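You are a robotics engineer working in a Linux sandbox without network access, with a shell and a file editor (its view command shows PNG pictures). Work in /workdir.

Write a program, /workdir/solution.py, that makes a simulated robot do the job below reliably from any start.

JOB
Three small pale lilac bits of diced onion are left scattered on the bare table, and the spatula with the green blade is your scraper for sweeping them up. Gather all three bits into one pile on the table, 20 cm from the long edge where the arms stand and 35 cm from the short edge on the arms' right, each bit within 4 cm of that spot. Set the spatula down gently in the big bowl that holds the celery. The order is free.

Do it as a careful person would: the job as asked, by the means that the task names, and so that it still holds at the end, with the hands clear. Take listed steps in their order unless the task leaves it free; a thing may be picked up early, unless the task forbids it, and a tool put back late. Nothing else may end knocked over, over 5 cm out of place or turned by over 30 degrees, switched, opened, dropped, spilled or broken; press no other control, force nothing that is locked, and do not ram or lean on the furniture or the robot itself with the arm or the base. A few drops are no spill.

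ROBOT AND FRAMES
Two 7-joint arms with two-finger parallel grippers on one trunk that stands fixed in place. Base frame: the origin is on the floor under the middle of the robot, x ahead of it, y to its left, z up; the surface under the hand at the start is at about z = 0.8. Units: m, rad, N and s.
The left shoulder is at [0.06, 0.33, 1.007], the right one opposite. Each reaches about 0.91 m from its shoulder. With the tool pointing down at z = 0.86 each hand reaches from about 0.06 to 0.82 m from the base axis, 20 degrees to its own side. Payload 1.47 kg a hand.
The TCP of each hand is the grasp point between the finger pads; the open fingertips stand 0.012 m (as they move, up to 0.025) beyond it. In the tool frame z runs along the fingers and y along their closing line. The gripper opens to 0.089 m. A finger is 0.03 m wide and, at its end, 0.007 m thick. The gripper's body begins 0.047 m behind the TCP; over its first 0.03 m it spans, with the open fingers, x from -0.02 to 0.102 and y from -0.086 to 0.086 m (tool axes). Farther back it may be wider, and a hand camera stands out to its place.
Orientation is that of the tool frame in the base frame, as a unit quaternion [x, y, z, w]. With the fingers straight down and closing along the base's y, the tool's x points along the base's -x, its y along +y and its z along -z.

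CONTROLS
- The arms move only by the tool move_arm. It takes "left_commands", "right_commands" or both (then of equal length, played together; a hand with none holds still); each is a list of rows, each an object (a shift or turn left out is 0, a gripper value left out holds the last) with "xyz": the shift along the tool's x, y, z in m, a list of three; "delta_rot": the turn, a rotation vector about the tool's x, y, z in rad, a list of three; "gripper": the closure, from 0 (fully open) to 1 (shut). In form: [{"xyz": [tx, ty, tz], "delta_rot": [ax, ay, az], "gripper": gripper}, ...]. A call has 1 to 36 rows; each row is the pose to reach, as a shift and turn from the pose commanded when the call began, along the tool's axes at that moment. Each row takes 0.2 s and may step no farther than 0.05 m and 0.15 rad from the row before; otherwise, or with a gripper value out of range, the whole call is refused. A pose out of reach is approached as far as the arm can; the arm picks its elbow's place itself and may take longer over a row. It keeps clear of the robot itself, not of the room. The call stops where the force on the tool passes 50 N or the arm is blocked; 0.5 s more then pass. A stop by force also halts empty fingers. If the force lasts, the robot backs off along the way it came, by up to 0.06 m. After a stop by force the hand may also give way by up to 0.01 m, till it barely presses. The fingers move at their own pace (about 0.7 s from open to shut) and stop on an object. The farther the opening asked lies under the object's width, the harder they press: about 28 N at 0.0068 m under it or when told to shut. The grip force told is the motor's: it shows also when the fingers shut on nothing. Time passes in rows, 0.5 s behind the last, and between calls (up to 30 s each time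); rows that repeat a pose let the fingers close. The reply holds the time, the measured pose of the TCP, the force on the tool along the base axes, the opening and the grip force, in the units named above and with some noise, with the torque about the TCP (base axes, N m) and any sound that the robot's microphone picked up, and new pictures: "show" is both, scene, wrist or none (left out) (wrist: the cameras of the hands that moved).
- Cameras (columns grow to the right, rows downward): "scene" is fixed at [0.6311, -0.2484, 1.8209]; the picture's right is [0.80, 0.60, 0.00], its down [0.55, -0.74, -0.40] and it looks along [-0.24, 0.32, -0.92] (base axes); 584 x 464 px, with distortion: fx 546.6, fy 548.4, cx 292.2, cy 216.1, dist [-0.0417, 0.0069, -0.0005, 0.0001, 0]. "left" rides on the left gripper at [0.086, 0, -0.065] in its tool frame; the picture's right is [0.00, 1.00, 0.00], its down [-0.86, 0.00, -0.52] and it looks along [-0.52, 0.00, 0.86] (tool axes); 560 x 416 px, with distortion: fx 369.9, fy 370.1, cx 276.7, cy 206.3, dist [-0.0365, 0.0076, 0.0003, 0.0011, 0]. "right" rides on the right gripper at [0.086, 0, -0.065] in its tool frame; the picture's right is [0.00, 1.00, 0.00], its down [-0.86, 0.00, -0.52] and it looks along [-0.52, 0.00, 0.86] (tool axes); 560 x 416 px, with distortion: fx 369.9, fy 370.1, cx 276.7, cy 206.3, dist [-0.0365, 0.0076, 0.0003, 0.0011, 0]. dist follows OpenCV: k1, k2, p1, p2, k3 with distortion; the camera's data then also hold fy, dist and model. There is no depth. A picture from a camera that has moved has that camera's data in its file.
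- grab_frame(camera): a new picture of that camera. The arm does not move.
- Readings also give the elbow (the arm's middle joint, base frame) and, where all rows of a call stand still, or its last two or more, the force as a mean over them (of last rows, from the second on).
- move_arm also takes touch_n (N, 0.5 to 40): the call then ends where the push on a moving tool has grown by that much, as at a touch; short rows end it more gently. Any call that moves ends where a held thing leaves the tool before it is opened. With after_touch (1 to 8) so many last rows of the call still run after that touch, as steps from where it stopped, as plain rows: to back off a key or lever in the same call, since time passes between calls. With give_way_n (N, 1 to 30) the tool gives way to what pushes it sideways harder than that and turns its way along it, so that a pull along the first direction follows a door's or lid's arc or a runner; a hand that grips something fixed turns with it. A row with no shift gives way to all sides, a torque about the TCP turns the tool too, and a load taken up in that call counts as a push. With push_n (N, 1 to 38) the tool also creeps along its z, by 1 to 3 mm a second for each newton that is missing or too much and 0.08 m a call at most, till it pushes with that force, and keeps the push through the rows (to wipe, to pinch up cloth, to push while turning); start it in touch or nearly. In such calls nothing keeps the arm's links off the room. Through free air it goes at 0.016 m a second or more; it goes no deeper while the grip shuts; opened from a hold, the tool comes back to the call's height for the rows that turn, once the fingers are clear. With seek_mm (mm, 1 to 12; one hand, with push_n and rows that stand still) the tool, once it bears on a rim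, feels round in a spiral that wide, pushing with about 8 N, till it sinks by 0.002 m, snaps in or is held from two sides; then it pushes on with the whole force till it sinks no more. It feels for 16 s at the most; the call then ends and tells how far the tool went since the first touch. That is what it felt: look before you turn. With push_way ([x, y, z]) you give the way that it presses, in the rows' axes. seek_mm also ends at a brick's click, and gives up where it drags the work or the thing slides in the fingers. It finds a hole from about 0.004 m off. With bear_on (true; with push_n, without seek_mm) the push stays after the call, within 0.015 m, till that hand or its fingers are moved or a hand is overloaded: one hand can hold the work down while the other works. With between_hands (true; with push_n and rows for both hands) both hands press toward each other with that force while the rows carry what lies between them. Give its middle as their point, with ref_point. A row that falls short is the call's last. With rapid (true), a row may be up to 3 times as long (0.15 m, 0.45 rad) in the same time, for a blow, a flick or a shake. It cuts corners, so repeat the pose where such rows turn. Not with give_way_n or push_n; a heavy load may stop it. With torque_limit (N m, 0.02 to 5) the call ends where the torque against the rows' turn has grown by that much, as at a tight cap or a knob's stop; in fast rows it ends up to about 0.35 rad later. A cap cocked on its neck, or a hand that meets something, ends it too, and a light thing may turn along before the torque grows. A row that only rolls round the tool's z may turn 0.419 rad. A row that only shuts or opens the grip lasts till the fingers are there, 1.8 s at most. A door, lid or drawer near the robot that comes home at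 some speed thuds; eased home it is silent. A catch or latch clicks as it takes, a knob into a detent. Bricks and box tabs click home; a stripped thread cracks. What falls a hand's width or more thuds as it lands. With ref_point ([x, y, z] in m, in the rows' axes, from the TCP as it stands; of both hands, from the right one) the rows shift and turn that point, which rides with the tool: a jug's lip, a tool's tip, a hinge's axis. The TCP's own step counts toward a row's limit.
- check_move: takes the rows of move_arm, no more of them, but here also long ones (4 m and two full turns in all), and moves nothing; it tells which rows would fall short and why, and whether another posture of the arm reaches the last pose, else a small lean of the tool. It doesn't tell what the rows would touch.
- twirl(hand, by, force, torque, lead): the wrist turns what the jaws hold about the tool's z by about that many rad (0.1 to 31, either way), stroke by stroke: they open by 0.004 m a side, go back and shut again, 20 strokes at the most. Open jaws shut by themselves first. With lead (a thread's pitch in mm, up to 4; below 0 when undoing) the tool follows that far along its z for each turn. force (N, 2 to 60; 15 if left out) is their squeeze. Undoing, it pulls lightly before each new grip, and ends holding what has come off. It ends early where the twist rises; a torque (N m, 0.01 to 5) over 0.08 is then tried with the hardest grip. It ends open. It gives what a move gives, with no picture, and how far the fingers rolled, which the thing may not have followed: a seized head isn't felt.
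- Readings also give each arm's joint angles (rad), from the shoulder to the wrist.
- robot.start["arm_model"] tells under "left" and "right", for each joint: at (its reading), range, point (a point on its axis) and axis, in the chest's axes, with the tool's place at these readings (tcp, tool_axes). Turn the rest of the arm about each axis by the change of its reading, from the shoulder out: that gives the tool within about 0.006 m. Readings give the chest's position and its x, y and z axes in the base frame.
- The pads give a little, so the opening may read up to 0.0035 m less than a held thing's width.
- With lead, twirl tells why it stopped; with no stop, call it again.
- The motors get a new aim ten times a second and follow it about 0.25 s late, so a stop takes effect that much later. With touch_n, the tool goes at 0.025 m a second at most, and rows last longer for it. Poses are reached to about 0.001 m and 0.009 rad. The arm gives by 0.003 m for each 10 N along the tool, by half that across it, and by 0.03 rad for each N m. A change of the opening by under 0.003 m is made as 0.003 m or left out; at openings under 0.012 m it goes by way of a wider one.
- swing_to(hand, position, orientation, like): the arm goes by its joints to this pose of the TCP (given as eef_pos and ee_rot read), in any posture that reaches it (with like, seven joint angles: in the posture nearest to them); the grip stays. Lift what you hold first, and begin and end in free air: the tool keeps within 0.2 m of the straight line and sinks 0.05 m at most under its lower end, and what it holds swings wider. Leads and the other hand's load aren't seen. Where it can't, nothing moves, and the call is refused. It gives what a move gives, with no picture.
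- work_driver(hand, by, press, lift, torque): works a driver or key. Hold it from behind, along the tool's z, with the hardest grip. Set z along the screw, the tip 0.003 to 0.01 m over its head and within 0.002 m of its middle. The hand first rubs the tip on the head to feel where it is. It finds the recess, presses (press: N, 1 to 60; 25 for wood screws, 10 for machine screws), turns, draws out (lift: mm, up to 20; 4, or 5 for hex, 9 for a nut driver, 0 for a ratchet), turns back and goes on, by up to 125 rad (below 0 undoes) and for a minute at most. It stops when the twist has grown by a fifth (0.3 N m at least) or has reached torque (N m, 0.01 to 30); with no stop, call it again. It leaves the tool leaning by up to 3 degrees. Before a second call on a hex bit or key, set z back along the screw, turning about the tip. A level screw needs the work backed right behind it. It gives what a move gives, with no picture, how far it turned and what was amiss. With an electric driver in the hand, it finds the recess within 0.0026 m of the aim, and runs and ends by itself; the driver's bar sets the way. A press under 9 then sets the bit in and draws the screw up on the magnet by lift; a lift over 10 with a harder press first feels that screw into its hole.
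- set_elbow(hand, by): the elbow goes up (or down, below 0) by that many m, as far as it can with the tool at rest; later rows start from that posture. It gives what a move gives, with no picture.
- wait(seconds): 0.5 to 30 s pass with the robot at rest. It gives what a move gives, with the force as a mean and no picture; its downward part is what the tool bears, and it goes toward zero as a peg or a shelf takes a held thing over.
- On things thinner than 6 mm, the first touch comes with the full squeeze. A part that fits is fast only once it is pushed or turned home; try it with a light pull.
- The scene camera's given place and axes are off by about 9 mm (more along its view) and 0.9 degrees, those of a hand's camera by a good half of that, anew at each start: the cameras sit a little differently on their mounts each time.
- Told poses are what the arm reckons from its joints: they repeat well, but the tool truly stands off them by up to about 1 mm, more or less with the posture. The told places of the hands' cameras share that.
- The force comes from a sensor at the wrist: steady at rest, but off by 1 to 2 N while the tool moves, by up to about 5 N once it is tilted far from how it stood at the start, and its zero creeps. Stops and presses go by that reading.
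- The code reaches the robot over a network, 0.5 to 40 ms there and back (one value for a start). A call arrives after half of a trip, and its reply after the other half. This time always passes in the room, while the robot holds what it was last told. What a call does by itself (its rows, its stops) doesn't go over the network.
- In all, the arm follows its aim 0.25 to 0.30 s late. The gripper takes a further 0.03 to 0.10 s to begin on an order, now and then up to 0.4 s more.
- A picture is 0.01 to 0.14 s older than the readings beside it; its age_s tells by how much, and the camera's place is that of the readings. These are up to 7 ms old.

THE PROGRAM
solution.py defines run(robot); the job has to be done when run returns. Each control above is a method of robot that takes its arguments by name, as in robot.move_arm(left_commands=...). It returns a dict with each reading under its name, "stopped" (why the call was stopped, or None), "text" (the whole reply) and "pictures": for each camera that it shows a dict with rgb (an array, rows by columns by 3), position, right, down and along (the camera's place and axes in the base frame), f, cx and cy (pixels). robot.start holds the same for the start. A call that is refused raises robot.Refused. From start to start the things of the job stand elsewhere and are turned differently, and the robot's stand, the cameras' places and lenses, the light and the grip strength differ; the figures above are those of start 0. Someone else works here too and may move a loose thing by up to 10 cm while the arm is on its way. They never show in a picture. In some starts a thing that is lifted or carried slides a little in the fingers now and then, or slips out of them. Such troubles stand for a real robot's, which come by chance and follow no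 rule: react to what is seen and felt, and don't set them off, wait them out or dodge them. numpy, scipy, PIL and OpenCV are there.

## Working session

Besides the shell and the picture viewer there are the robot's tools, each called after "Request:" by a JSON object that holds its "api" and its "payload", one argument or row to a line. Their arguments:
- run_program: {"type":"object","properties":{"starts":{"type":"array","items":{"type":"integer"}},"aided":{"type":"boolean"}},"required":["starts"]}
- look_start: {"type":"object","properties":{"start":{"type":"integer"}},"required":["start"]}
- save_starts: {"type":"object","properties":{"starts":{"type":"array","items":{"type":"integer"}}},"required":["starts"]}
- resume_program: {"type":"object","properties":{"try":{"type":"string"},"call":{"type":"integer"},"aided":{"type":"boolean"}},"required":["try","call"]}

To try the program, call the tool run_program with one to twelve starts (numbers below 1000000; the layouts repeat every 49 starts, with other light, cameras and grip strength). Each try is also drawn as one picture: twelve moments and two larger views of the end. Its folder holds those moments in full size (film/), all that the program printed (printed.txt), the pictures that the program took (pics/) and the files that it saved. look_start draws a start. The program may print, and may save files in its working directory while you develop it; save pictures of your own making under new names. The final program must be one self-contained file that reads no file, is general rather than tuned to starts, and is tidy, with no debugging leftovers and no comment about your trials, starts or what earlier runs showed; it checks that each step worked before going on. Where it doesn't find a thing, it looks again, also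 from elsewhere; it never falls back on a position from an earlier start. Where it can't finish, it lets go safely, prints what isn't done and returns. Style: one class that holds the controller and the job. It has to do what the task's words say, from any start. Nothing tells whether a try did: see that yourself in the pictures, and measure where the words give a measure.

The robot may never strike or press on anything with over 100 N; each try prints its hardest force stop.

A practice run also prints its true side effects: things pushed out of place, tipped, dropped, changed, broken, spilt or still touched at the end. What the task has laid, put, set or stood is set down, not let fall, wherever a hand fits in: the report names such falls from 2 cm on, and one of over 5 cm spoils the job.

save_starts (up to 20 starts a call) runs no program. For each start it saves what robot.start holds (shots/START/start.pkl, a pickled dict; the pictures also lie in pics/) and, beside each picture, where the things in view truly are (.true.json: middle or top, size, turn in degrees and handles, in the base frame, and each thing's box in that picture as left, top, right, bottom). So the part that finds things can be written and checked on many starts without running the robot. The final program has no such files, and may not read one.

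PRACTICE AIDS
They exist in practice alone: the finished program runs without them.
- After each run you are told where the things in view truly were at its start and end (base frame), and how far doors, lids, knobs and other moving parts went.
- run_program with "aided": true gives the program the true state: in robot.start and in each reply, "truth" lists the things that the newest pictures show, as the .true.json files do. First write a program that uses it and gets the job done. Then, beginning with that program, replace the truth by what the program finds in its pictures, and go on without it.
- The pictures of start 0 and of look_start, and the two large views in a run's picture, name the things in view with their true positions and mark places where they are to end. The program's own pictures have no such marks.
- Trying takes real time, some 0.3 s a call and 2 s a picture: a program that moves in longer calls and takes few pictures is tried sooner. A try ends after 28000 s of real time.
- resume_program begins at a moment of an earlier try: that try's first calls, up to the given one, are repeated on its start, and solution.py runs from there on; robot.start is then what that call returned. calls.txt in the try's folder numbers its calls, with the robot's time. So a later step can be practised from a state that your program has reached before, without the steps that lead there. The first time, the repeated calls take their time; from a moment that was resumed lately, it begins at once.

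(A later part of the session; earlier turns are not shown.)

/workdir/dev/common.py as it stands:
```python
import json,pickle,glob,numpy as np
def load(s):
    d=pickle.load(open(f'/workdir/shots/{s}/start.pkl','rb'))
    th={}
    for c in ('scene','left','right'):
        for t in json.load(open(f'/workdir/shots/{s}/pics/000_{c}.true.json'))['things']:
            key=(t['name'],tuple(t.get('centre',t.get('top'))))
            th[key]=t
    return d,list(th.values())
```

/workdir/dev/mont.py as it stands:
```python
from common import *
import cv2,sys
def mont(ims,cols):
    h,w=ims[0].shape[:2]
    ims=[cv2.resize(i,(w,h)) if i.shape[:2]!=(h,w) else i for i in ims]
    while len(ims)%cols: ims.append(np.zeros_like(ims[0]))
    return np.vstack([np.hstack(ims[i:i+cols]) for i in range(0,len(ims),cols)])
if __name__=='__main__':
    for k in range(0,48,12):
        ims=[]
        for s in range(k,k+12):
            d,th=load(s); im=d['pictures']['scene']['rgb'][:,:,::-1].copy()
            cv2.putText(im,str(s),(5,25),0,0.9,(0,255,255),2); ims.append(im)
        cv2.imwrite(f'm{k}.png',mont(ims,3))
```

View /workdir/dev/m0.png

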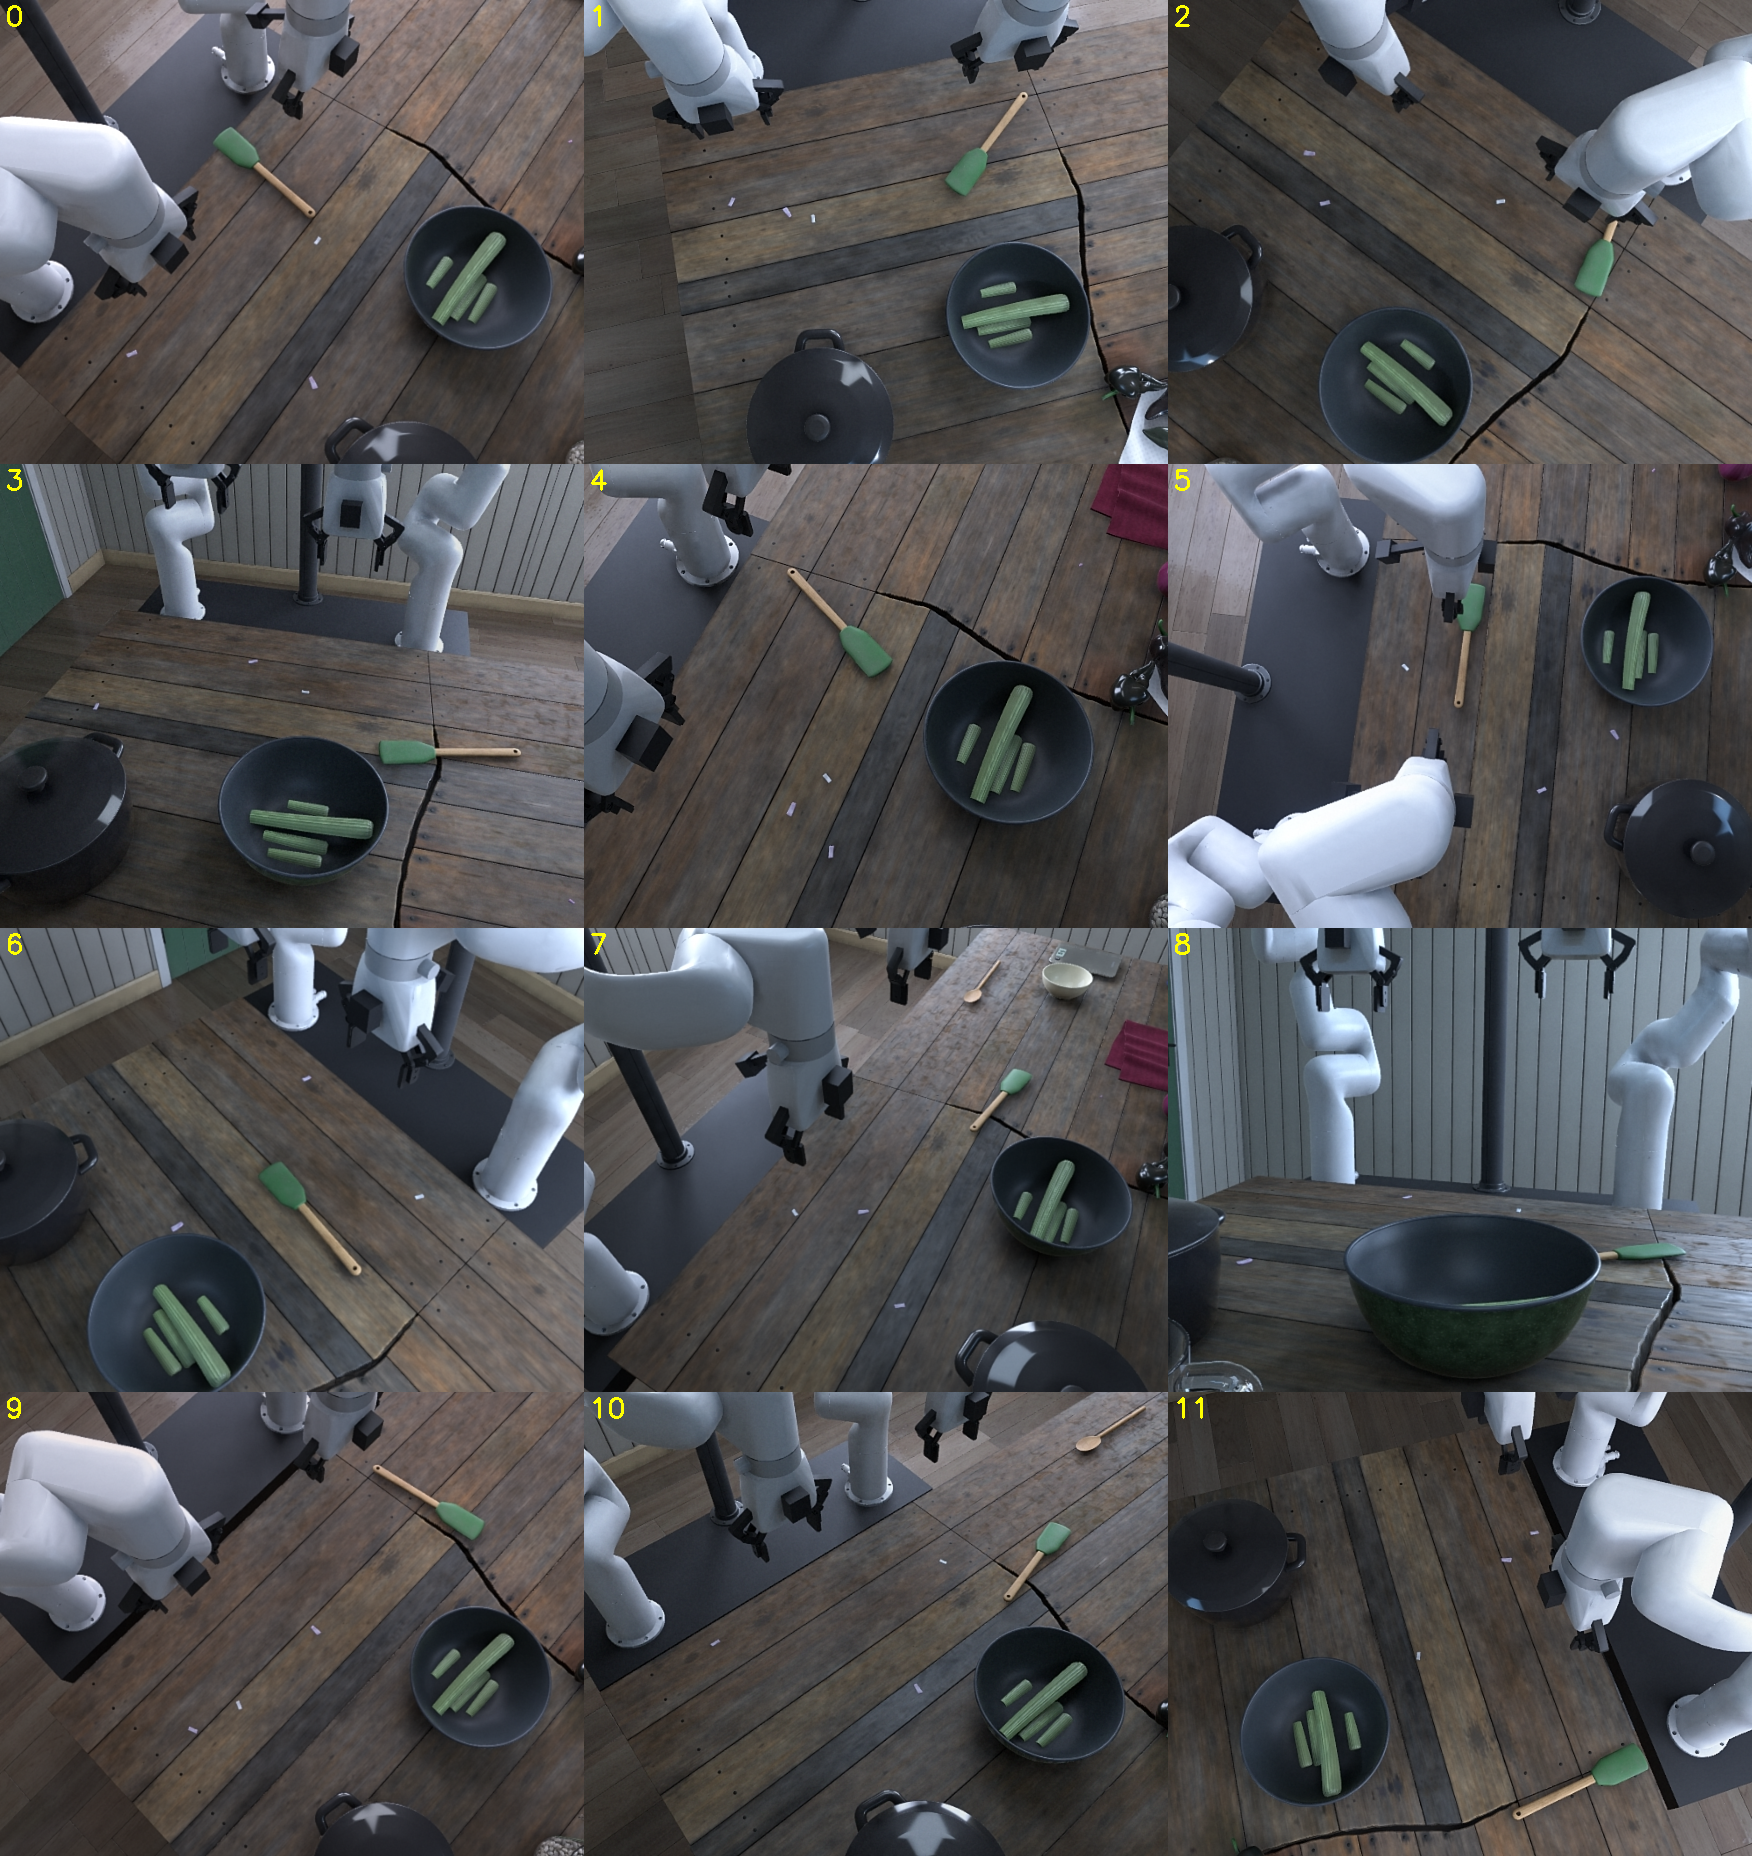

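View /workdir/dev/m12.png

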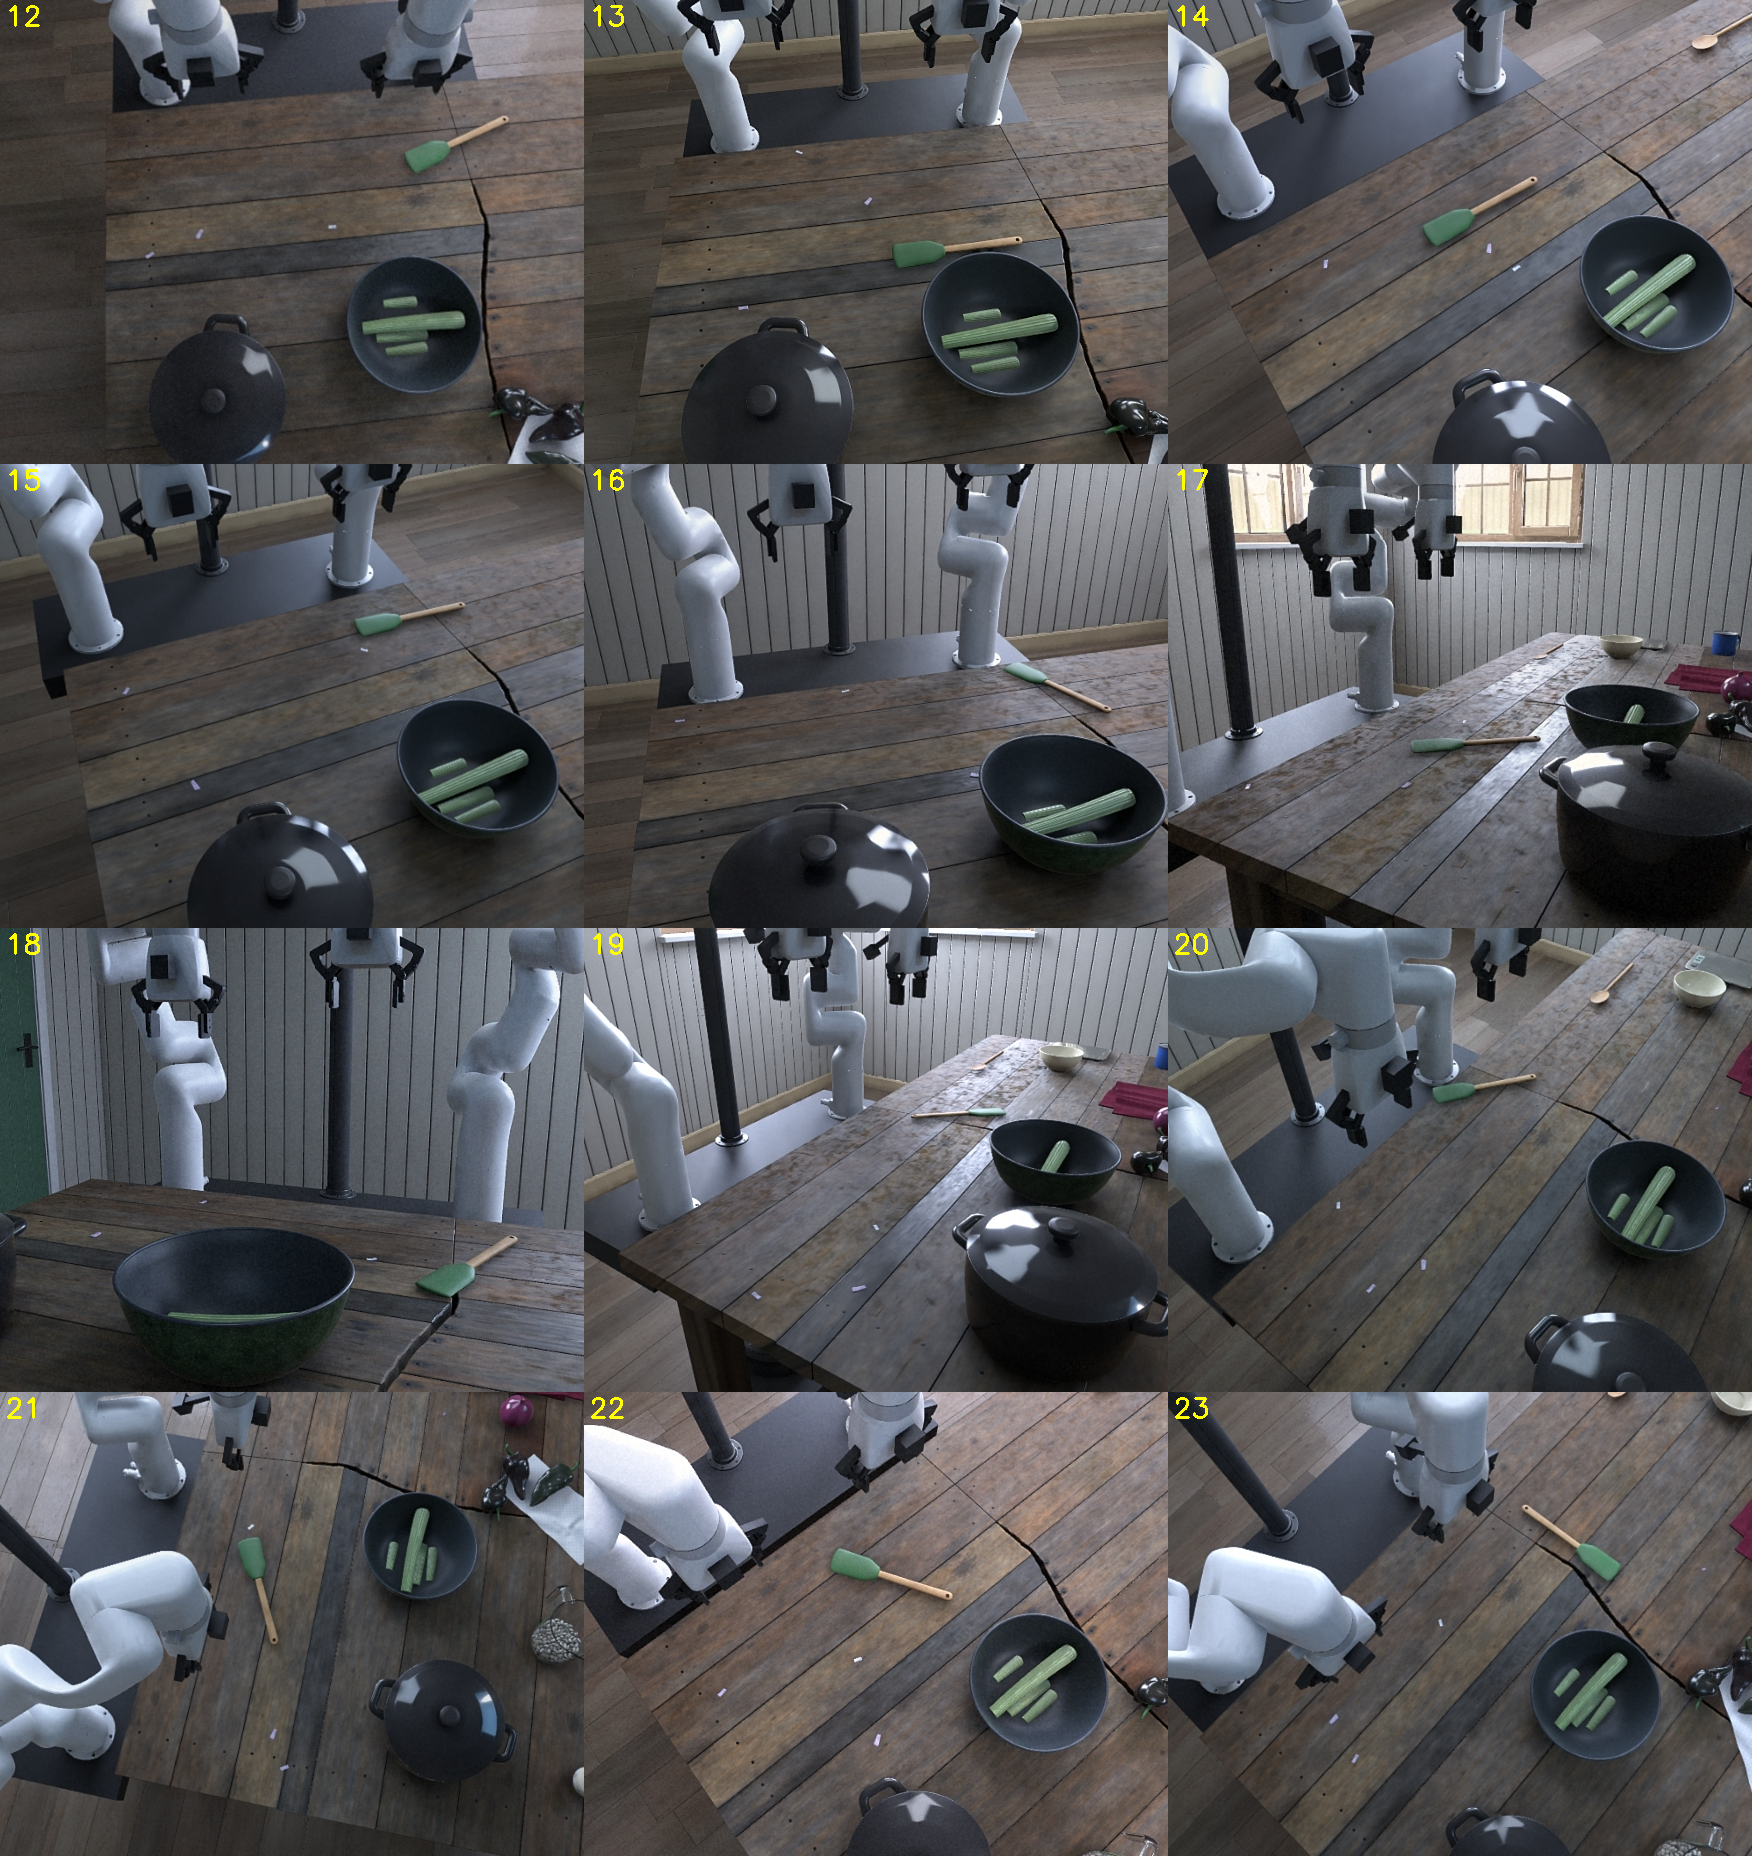

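View /workdir/dev/m24.png

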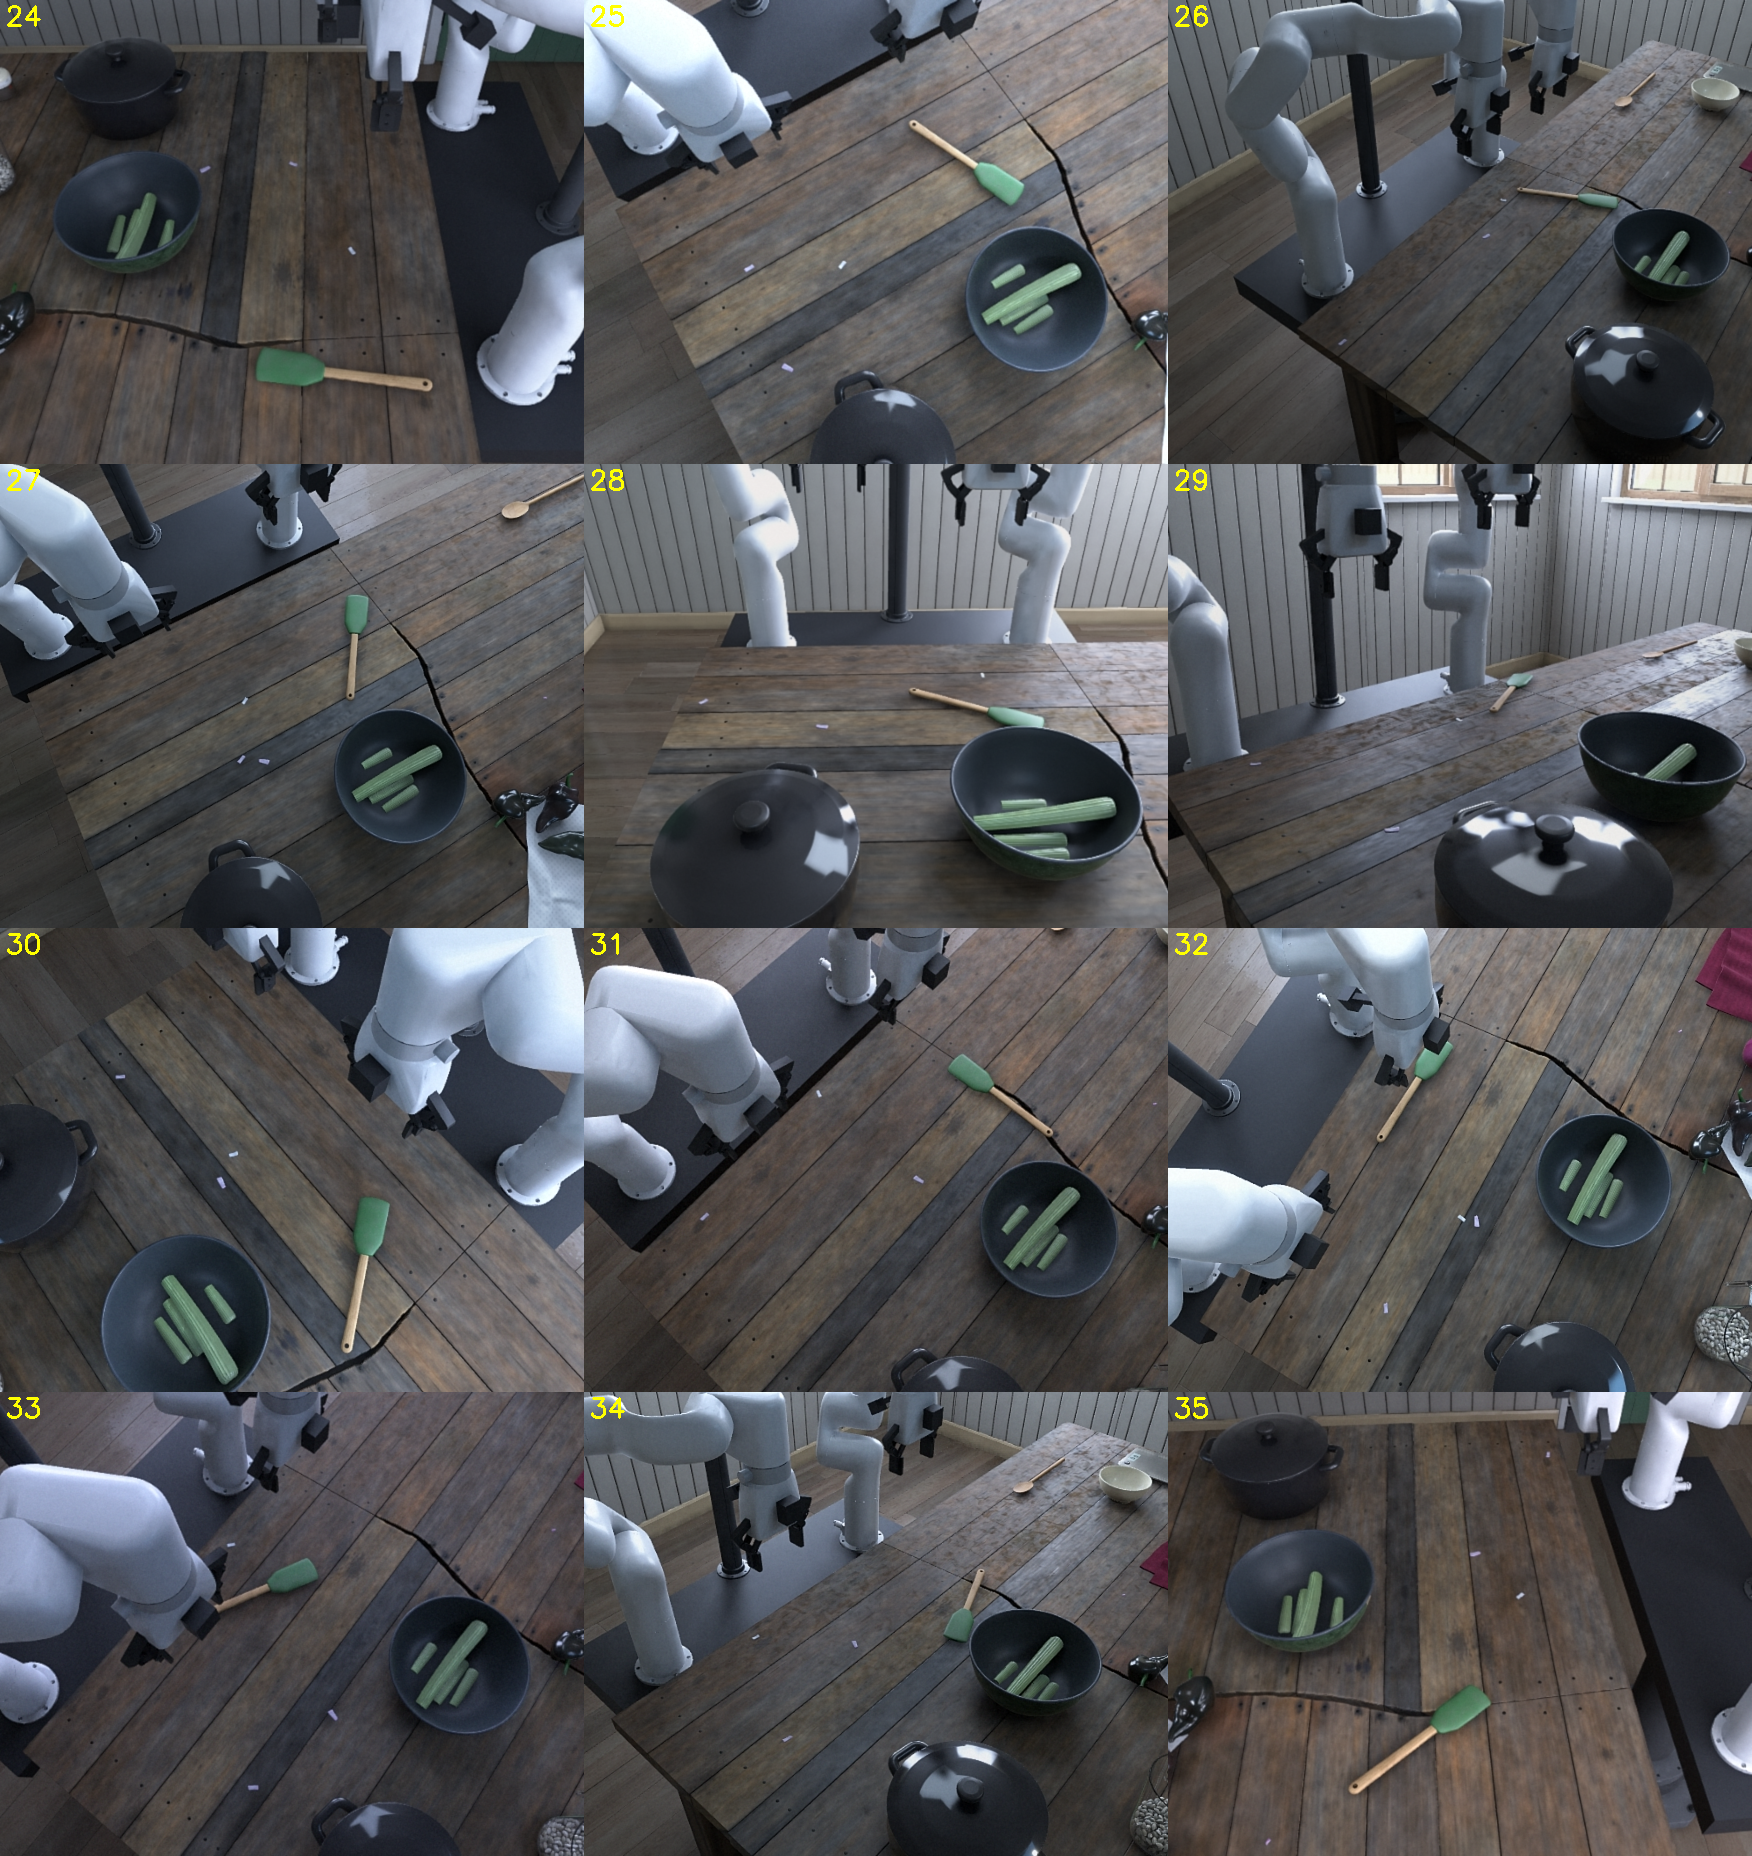

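```bash
cd /workdir; cat > dev/base.py <<'E'
import numpy as np, cv2, pickle
from scipy.spatial.transform import Rotation as Rot

def frame(yaw, pitch=0.0):
    """tool x toward heading yaw; pitch>0 tilts tool z toward that heading"""
    h=np.array([np.cos(yaw),np.sin(yaw),0.]); up=np.array([0,0,1.])
    x=h*np.cos(pitch)+up*np.sin(pitch); z=h*np.sin(pitch)-up*np.cos(pitch)
    return np.column_stack([x,np.cross(z,x),z])

class Base:
    def __init__(s,robot):
        s.r=robot; s.last=robot.start; s.shots=[]
    def pose(s,h):
        return np.array(s.last[h+'_eef_pos']),Rot.from_quat(s.last[h+'_ee_rot']).as_matrix()
    def rows(s,h,p,R,step=0.04,turn=0.12,grip=None):
        p0,R0=s.pose(h)
        d=R0.T@(np.array(p)-p0); w=Rot.from_matrix(R0.T@R).as_rotvec()
        n=max(1,int(np.ceil(max(np.linalg.norm(d)/step,np.linalg.norm(w)/turn))))
        out=[{'xyz':(d*k/n).tolist(),'delta_rot':(w*k/n).tolist()} for k in range(1,n+1)]
        if grip is not None:
            for o in out:o['gripper']=grip
        return out
    def go(s,h,p,R,step=0.04,turn=0.12,grip=None,**kw):
        while True:
            rows=s.rows(h,p,R,step,turn,grip)
            s.last=s.r.move_arm(**{h+'_commands':rows[:36]},**kw)
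            if s.last['stopped']: print('STOP',s.last['stopped'])
            if len(rows)<=36 or s.last['stopped']: return s.last
    def swing(s,h,p,R,like=None):
        kw={} if like is None else {'like':list(map(float,like))}
        s.last=s.r.swing_to(hand=h,position=list(map(float,p)),orientation=Rot.from_matrix(R).as_quat().tolist(),**kw)
        return s.last
    def grip(s,h,g):
        s.last=s.r.move_arm(**{h+'_commands':[{'gripper':g}]}); return s.last
    def snap(s,c,tag=''):
        r=s.r.grab_frame(camera=c); p=r['pictures'][c]; s.shots.append((tag,c,p,{k:v for k,v in s.last.items() if k!='pictures'})); return p
    def save(s):
        pickle.dump(s.shots,open('shots.pkl','wb'))
    def st(s,h,tag=''):
        l=s.last; print(tag,'t',l['clock'],'p',l[h+'_eef_pos'],'F',l[h+'_contact_force'],'T',l[h+'_wrist_torque'],'open',l[h+'_opening'],l[h+'_grasp_force'],'q',l[h+'_joint angles'])
    def truth(s,name):
        return [t for t in s.last.get('truth',[]) if name in t['name']]
E
cat > dev/e1.py <<'E'
def run(robot):
    b=Base(robot)
    import os; print(os.getcwd(), os.listdir('.'))
    print(robot.start.keys()); print(robot.start['truth'])
    r=robot.check_move(left_commands=[{'xyz':[-0.6,0,0]}]); print(r)
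    r=robot.check_move(left_commands=[{'xyz':[-0.1,0,0]},{'xyz':[-0.1,0,0],'delta_rot':[0,0,-1.5]},{'xyz':[-0.1,0,0],'delta_rot':[0,0,-3.0]}]); print(r)
    r=robot.check_move(left_commands=[{'xyz':[-0.1,0,0]}]); print(r)
    # right edge views
    for p in ([0.35,-0.30,1.12],[0.35,-0.42,1.12],[0.18,-0.1,1.15],[0.22,-0.42,1.15]):
        r=b.go('right',p,frame(np.pi)); b.st('right'); b.snap('right','edge')
    print(r['text'])
    r=robot.grab_frame(camera='right'); print({k:v for k,v in r.items() if k!='pictures'})
    b.go('right',[0.35,-0.35,1.15],frame(np.pi))
    # spatula close up
    b.go('left',[0.30,0.12,0.98],frame(np.pi,np.radians(20))); b.st('left'); b.snap('left','top')
    b.go('left',[0.26,0.12,0.90],frame(np.pi,np.radians(20))); b.st('left'); b.snap('left','top')
    b.go('left',[0.28,0.05,0.95],frame(np.radians(270),np.radians(-20))); b.st('left'); b.snap('left','side')
    b.go('left',[0.28,0.02,0.87],frame(np.radians(270),np.radians(-25))); b.st('left'); b.snap('left','side')
    b.go('left',[0.4,0.15,1.1],frame(np.pi)); 
    b.go('left',[0.7,0.15,1.1],frame(np.pi,0.1)); b.st('left'); b.snap('left','bowl')
    b.save()
E
cat dev/base.py dev/e1.py > solution.py
```

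```text
(no output)
```

Request:
{"api": "run_program", "payload": {
  "starts": [0],
  "aided": true
}}

```text
start 0: the program ran to its end; ended at 25 s after 24 calls; force stops 0; side effects: none; picture: runs/005_start0/film.png
truly, at the start (base frame, m): silicone spatula middle [0.278, 0.121, 0.806], turned 173.0 degrees; onion piece middle [0.447, 0.069, 0.801], turned -105.0 degrees; plank table top [0.72, 0.46, 0.8], turned -90.0 degrees; onion piece middle [0.306, -0.307, 0.801], turned 81.0 degrees; onion piece middle [0.597, -0.152, 0.802], turned -179.0 degrees; enamel bowl middle [0.721, 0.155, 0.849], turned -90.0 degrees
truly, at the end (base frame, m): silicone spatula middle [0.278, 0.121, 0.806], turned 173.0 degrees; onion piece middle [0.447, 0.069, 0.801], turned -105.0 degrees; plank table top [0.72, 0.46, 0.8], turned -90.0 degrees; onion piece middle [0.306, -0.307, 0.801], turned 81.0 degrees; onion piece middle [0.597, -0.152, 0.802], turned -179.0 degrees; enamel bowl middle [0.721, 0.155, 0.849], turned -90.0 degrees; celery stick middle [0.718, 0.167, 0.838], turned -92.0 degrees; celery stick middle [0.67, 0.155, 0.808], turned -92.0 degrees; celery stick middle [0.738, 0.148, 0.808], turned -91.0 degrees; celery stick middle [0.766, 0.153, 0.808], turned -89.0 degrees; poblano pepper middle [0.889, 0.348, 0.825], turned -89.0 degrees
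 [0.0, -0.01, 0.0] open 0.0887 0.2 q [0.937, -1.227, -0.405, 2.135, -0.461, 2.155, -2.615]
clock: 9.6
left_eef_pos: [0.3621, 0.1487, 1.1433]
left_ee_rot: [0.0, 1.0, 0.0, 0.0]
left_contact_force: [0.2, 0.1, -0.2]
left_wrist_torque: [-0.02, 0.04, 0.0]
left_opening: 0.0887
left_grasp_force: 0.1
left_joint angles: [0.876, -0.403, -0.25, 1.915, -0.096, 1.62, -2.499]
left_elbow: [0.0261, 0.3912, 1.2959]
right_eef_pos: [0.2199, -0.4186, 1.1511]
right_ee_rot: [0.0, 1.0, 0.0, 0.0]
right_contact_force: [-0.1, 0.0, 0.0]
right_wrist_torque: [0.0, -0.01, 0.0]
right_opening: 0.0887
right_grasp_force: 0.2
right_joint angles: [0.937, -1.227, -0.405, 2.135, -0.461, 2.155, -2.615]
right_elbow: [-0.077, -0.5511, 1.1508]
right joints allow a turn about the tool's z of: [6.283, -1.571]
chest position: [-0.0001, 0.0, 1.0069]
chest axes: [[1.0, 0.0, 0.0], [0.0, 1.0, 0.0], [0.0, 0.0, 1.0]]
{'stopped': None, 'text': 'taken', 'taken': '', 'truth': [{'name': 'silicone spatula', 'centre': [0.278, 0.121, 0.806], 'size': [0.266, 0.054, 0.013], 'yaw': 173.0, 'tilt': 0, 'foot_top_z': [0.8, 0.813], 'handles': [[0.327, 0.115, 0.807]]}, {'name': 'onion piece', 'centre': [0.447, 0.069, 0.801], 'size': [0.017, 0.011, 0.003], 'yaw': -105.0, 'tilt': 0, 'foot_top_z': [0.8, 0.803]}, {'name': 'plank table', 'top': [0.72, 0.46, 0.8], 'size': [1.78, 1.06], 'yaw': -90.0}, {'name': 'onion piece', 'centre': [0.306, -0.307, 0.801], 'size': [0.019, 0.014, 0.003], 'yaw': 81.0, 'tilt': 0, 'foot_top_z': [0.8, 0.803]}, {'name': 'onion piece', 'centre': [0.597, -0.152, 0.802], 'size': [0.023, 0.017, 0.004], 'yaw': -179.0, 'tilt': 0, 'foot_top_z': [0.8, 0.804]}, {'name': 'enamel bowl', 'centre': [0.721, 0.155, 0.849], 'size': [0.254, 0.254, 0.099], 'yaw': -90.0, 'tilt': 0, 'foot_top_z': [0.8, 0.899]}]}
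 t 12.6 p [0.3006, 0.1199, 0.98] F [0.1, 0.1, -0.4] T [-0.01, 0.02, 0.0] open 0.0887 0.1 q [0.904, -0.29, -0.295, 2.271, 0.124, 1.438, -2.546]
 t 14.0 p [0.2592, 0.1201, 0.8998] F [0.4, 0.0, -0.1] T [0.0, 0.05, 0.01] open 0.0887 0.1 q [0.92, -0.316, -0.25, 2.536, 0.148, 1.19, -2.525]
 t 17.6 p [0.2812, 0.0504, 0.9505] F [-0.1, 0.4, -0.4] T [-0.04, -0.01, 0.0] open 0.0887 0.0 q [0.75, -0.131, 0.257, 2.206, -0.157, 1.356, -0.508]
 t 18.9 p [0.2784, 0.0195, 0.8699] F [0.3, 0.2, 0.0] T [-0.03, 0.04, 0.01] open 0.0887 0.1 q [0.782, 0.143, 0.302, 2.152, -0.251, 1.262, -0.356]
 t 24.5 p [0.6389, 0.1513, 1.0997] F [0.2, 0.2, -0.1] T [-0.02, 0.03, 0.0] open 0.0887 0.2 q [0.38, 0.794, -0.314, 0.489, 0.251, 1.953, -2.906]
```

```bash
cd /workdir/runs/005_start0; ls . pics film; head -c 3500 printed.txt | cut -c1-700; cat calls.txt | cut -c1-200 | head -30
```

```text
.:
calls.txt
film
film.png
pics
printed.txt
shots.pkl
solution.py

film:
00_0s.png
01_0s.png
02_6s.png
03_6s.png
04_13s.png
05_13s.png
06_18s.png
07_18s.png
08_25s.png
09_25s.png
10_25s.png
11_25s.png

pics:
000_left.json
000_left.png
000_right.json
000_right.png
000_scene.json
000_scene.png
005_right.json
005_right.png
007_right.json
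007_right.png
010_right.json
010_right.png
012_right.json
012_right.png
013_right.json
013_right.png
017_left.json
017_left.png
019_left.json
019_left.png
022_left.json
022_left.png
024_left.json
024_left.png
028_left.json
028_left.png
/workdir/runs/005_start0 ['.link', 'solution.py', 'printed.txt', 'pics']
dict_keys(['stopped', 'text', 'clock', 'left_eef_pos', 'left_ee_rot', 'left_contact_force', 'left_wrist_torque', 'left_opening', 'left_grasp_force', 'left_joint angles', 'left_elbow', 'right_eef_pos', 'right_ee_rot', 'right_contact_force', 'right_wrist_torque', 'right_opening', 'right_grasp_force', 'right_joint angles', 'right_elbow', 'chest position', 'chest axes', 'truth', 'pictures', 'arm_model'])
[{'name': 'silicone spatula', 'centre': [0.278, 0.121, 0.806], 'size': [0.266, 0.054, 0.013], 'yaw': 173.0, 'tilt': 0, 'foot_top_z': [0.8, 0.813], 'handles': [[0.327, 0.115, 0.807]]}, {'name': 'onion piece', 'centre': [0.447, 0.069, 0.801], 'size': [0.017, 0.011, 0.003], 'yaw': -105.0, 'tilt': 0, 'foot_top_z': [0.8, 0.803]}, {'name': 'plank table', 'top': [0.72, 0.46, 0.8], 'size': [1.78, 1.06], 'yaw': -90.0}, {'name': 'onion piece', 'centre': [0.306, -0.307, 0.801], 'size': [0.019, 0.014, 0.003], 'yaw': 81.0, 'tilt': 0, 'foot_top_z': [0.8, 0.803]}, {'name': 'onion piece', 'centre': [0.597, -0.152, 0.802], 'size': [0.023, 0.017, 0.004], 'yaw': -179.0, 'tilt': 0, 'foot_top_z': [0.8, 0.804]}, 
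{'stopped': None, 'text': 'left hand would fall short: row 1 (row 1: the arm is stretched; short by 0.331 m and 0.0 rad; no clear posture reaches the last pose from here)', 'left hand would fall short': 'row 1 (row 1: the arm is stretched; short by 0.331 m and 0.0 rad; no clear posture reaches the last pose from here)', 'truth': [{'name': 'silicone spatula', 'centre': [0.278, 0.121, 0.806], 'size': [0.266, 0.054, 0.013], 'yaw': 173.0, 'tilt': 0, 'foot_top_z': [0.8, 0.813], 'handles': [[0.327, 0.115, 0.807]]}, {'name': 'onion piece', 'centre': [0.447, 0.069, 0.801], 'size': [0.017, 0.011, 0.003], 'yaw': -105.0, 'tilt': 0, 'foot_top_z': [0.8, 0.803]}, {'name': 'plank table', 'top': [0.72, 0.46
{'stopped': None, 'text': 'every row is in reach', 'every row is in reach': '', 'truth': [{'name': 'silicone spatula', 'centre': [0.278, 0.121, 0.806], 'size': [0.266, 0.054, 0.013], 'yaw': 173.0, 'tilt': 0, 'foot_top_z': [0.8, 0.813], 'handles': [[0.327, 0.115, 0.807]]}, {'name': 'onion piece', 'centre': [0.447, 0.069, 0.801], 'size': [0.017, 0.011, 0.003], 'yaw': -105.0, 'tilt': 0, 'foot_top_z': [0.8, 0.803]}, {'name': 'plank table', 'top': [0.72, 0.46, 0.8], 'size': [1.78, 1.06], 'yaw': -90.0}, {'name': 'onion piece', 'centre': [0.306, -0.307, 0.801], 'size': [0.019, 0.014, 0.003], 'yaw': 81.0, 'tilt': 0, 'foot_top_z': [0.8, 0.803]}, {'name': 'onion piece', 'centre': [0.597, -0.152, 0.802
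{'stopped': None, 'text': 'every row is in 
1 0.0 s check_move
2 0.1 s check_move
3 0.1 s check_move
4 1.5 s move_arm
5 1.5 s grab_frame
6 2.9 s move_arm
7 3.0 s grab_frame
8 6.3 s move_arm
9 6.4 s grab_frame
10 9.6 s move_arm
11 9.6 s grab_frame
12 9.7 s grab_frame
13 11.1 s move_arm
14 12.6 s move_arm
15 12.7 s grab_frame
16 14.0 s move_arm
17 14.1 s grab_frame
18 17.6 s move_arm
19 17.7 s grab_frame
20 18.9 s move_arm
21 18.9 s grab_frame
22 22.3 s move_arm
23 24.5 s move_arm
24 24.6 s grab_frame
```

```bash
cd /workdir/dev; cat > showshots.py <<'E'
import sys,pickle,cv2,glob
from mont import mont
f=glob.glob(f'/workdir/runs/{sys.argv[1]}*/**/shots.pkl',recursive=True)[0]
sh=pickle.load(open(f,'rb'))
idx=eval(sys.argv[2]) if len(sys.argv)>2 else range(len(sh))
cols=int(sys.argv[3]) if len(sys.argv)>3 else 3
ims=[]
for i in idx:
    tag,c,p,l=sh[i][:4]
    im=p['rgb'][:,:,::-1].copy(); cv2.putText(im,f'{i} {c} {tag}',(5,20),0,0.6,(0,255,255),1); ims.append(im)
cv2.imwrite('v.png',mont(ims,cols))
E
python3 showshots.py 005
```

```text
(no output)
```

View /workdir/dev/v.png

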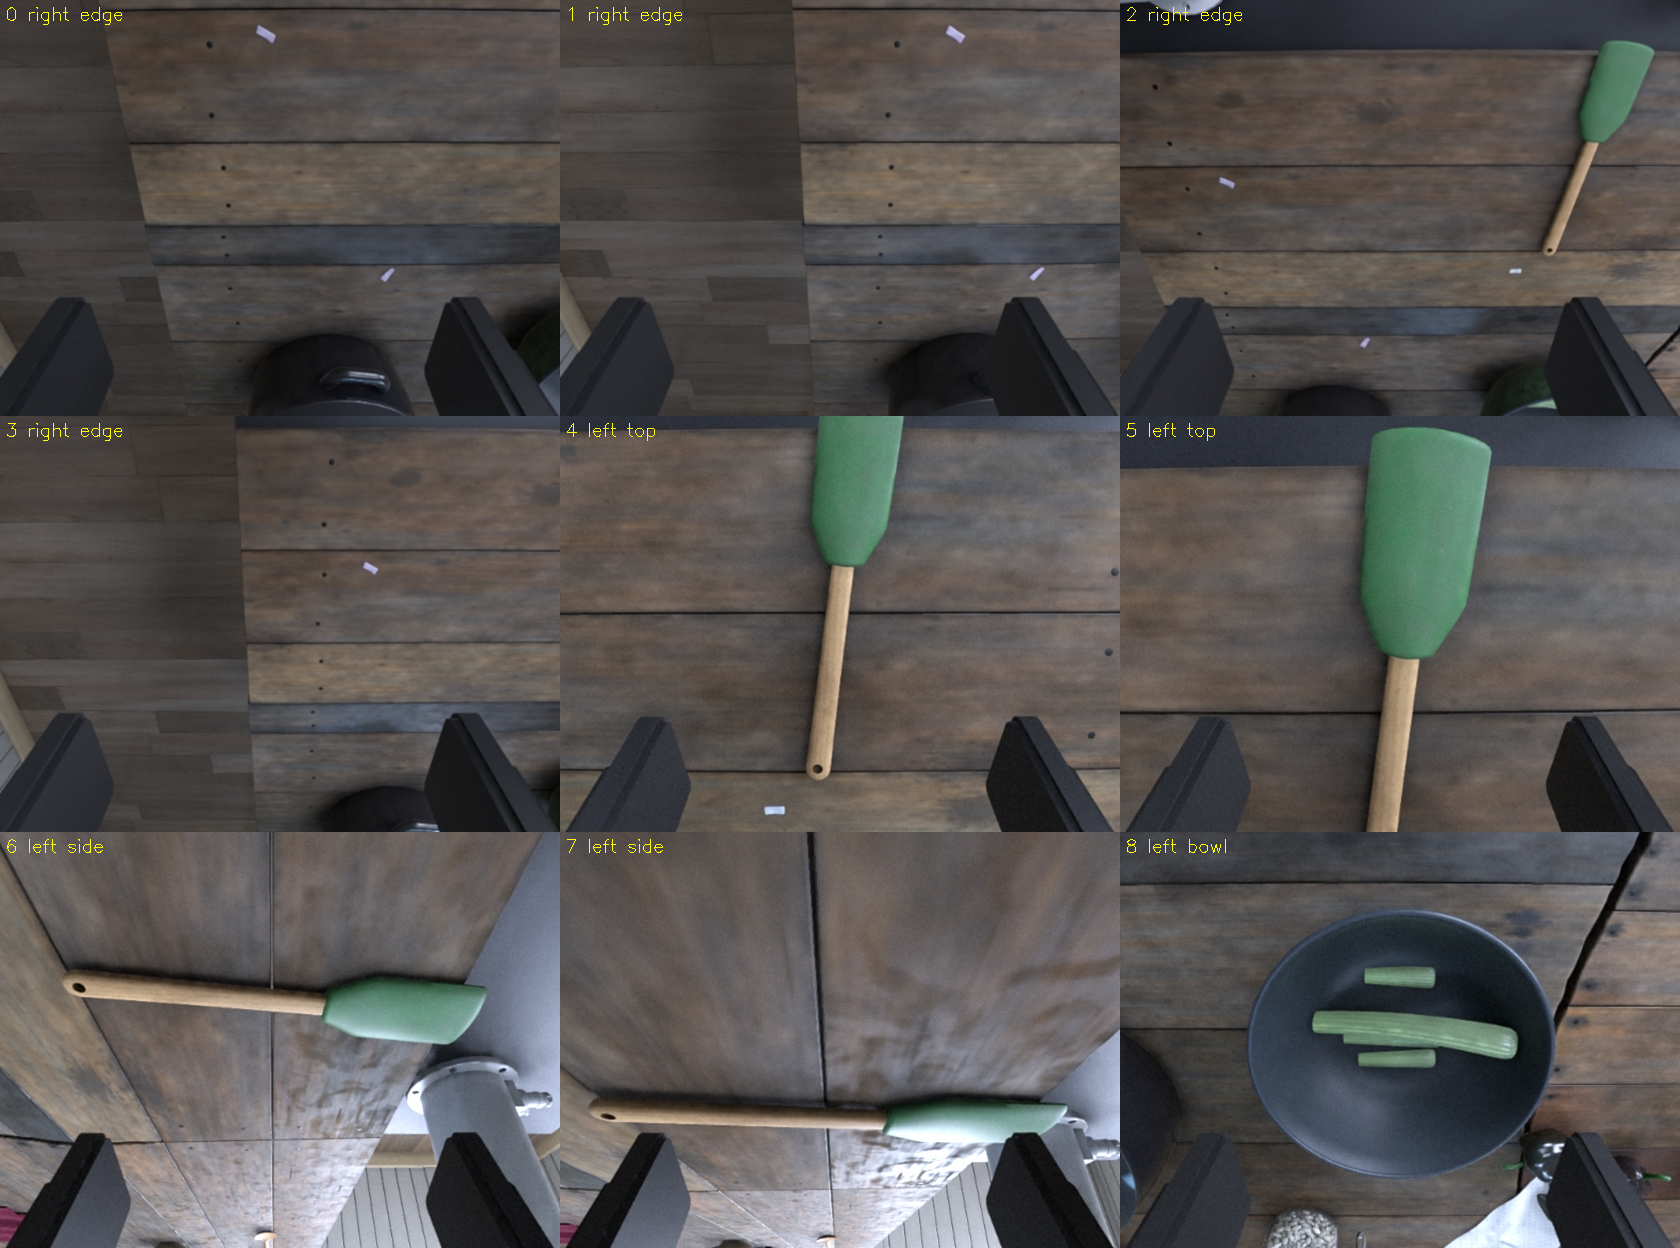

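```bash
cd /workdir/dev; cat > cam.py <<'E'
import numpy as np,cv2
def project(p,P):
    d=np.asarray(P,float)-p['position']
    z=d@p['along']; x=(d@p['right'])/z; y=(d@p['down'])/z
    k1,k2,p1,p2,k3=p['dist']; r=x*x+y*y; g=1+r*(k1+r*(k2+r*k3))
    u=(x*g+2*p1*x*y+p2*(r+2*x*x))*p['f']+p['cx']; v=(y*g+p1*(r+2*y*y)+2*p2*x*y)*p['fy']+p['cy']
    bad=(z<0.01)|(r>2)
    return np.where(bad,-1e3,u),np.where(bad,-1e3,v)
def ortho(p,x0,x1,y0,y1,res,z=0.8):
    xs=np.arange(x0,x1,res); ys=np.arange(y0,y1,res)
    X,Y=np.meshgrid(xs,ys,indexing='ij')
    u,v=project(p,np.dstack([X,Y,np.full_like(X,z)]))
    return cv2.remap(p['rgb'],u.astype('f4'),v.astype('f4'),cv2.INTER_CUBIC)
E
python3 -c "
from cam import *
import pickle
sh=pickle.load(open('../runs/005_start0/shots.pkl','rb'))
ims=[]
for i in (4,5,6,7):
    o=ortho(sh[i][2],0.13,0.43,0.07,0.17,0.00033333,0.806)[:,:,::-1].copy()
    for k in range(0,900,30): o[k,:8]=255
    ims.append(o)
o=ortho(sh[3][2],0.1,0.55,-0.55,-0.3,0.0005)[:900,:,::-1].copy()
o[120,::4]=255;o[::4,180]=255
cv2.imwrite('v.png',np.hstack([i[:900] for i in ims]+[o]))
"
```

```text
(no output)
```

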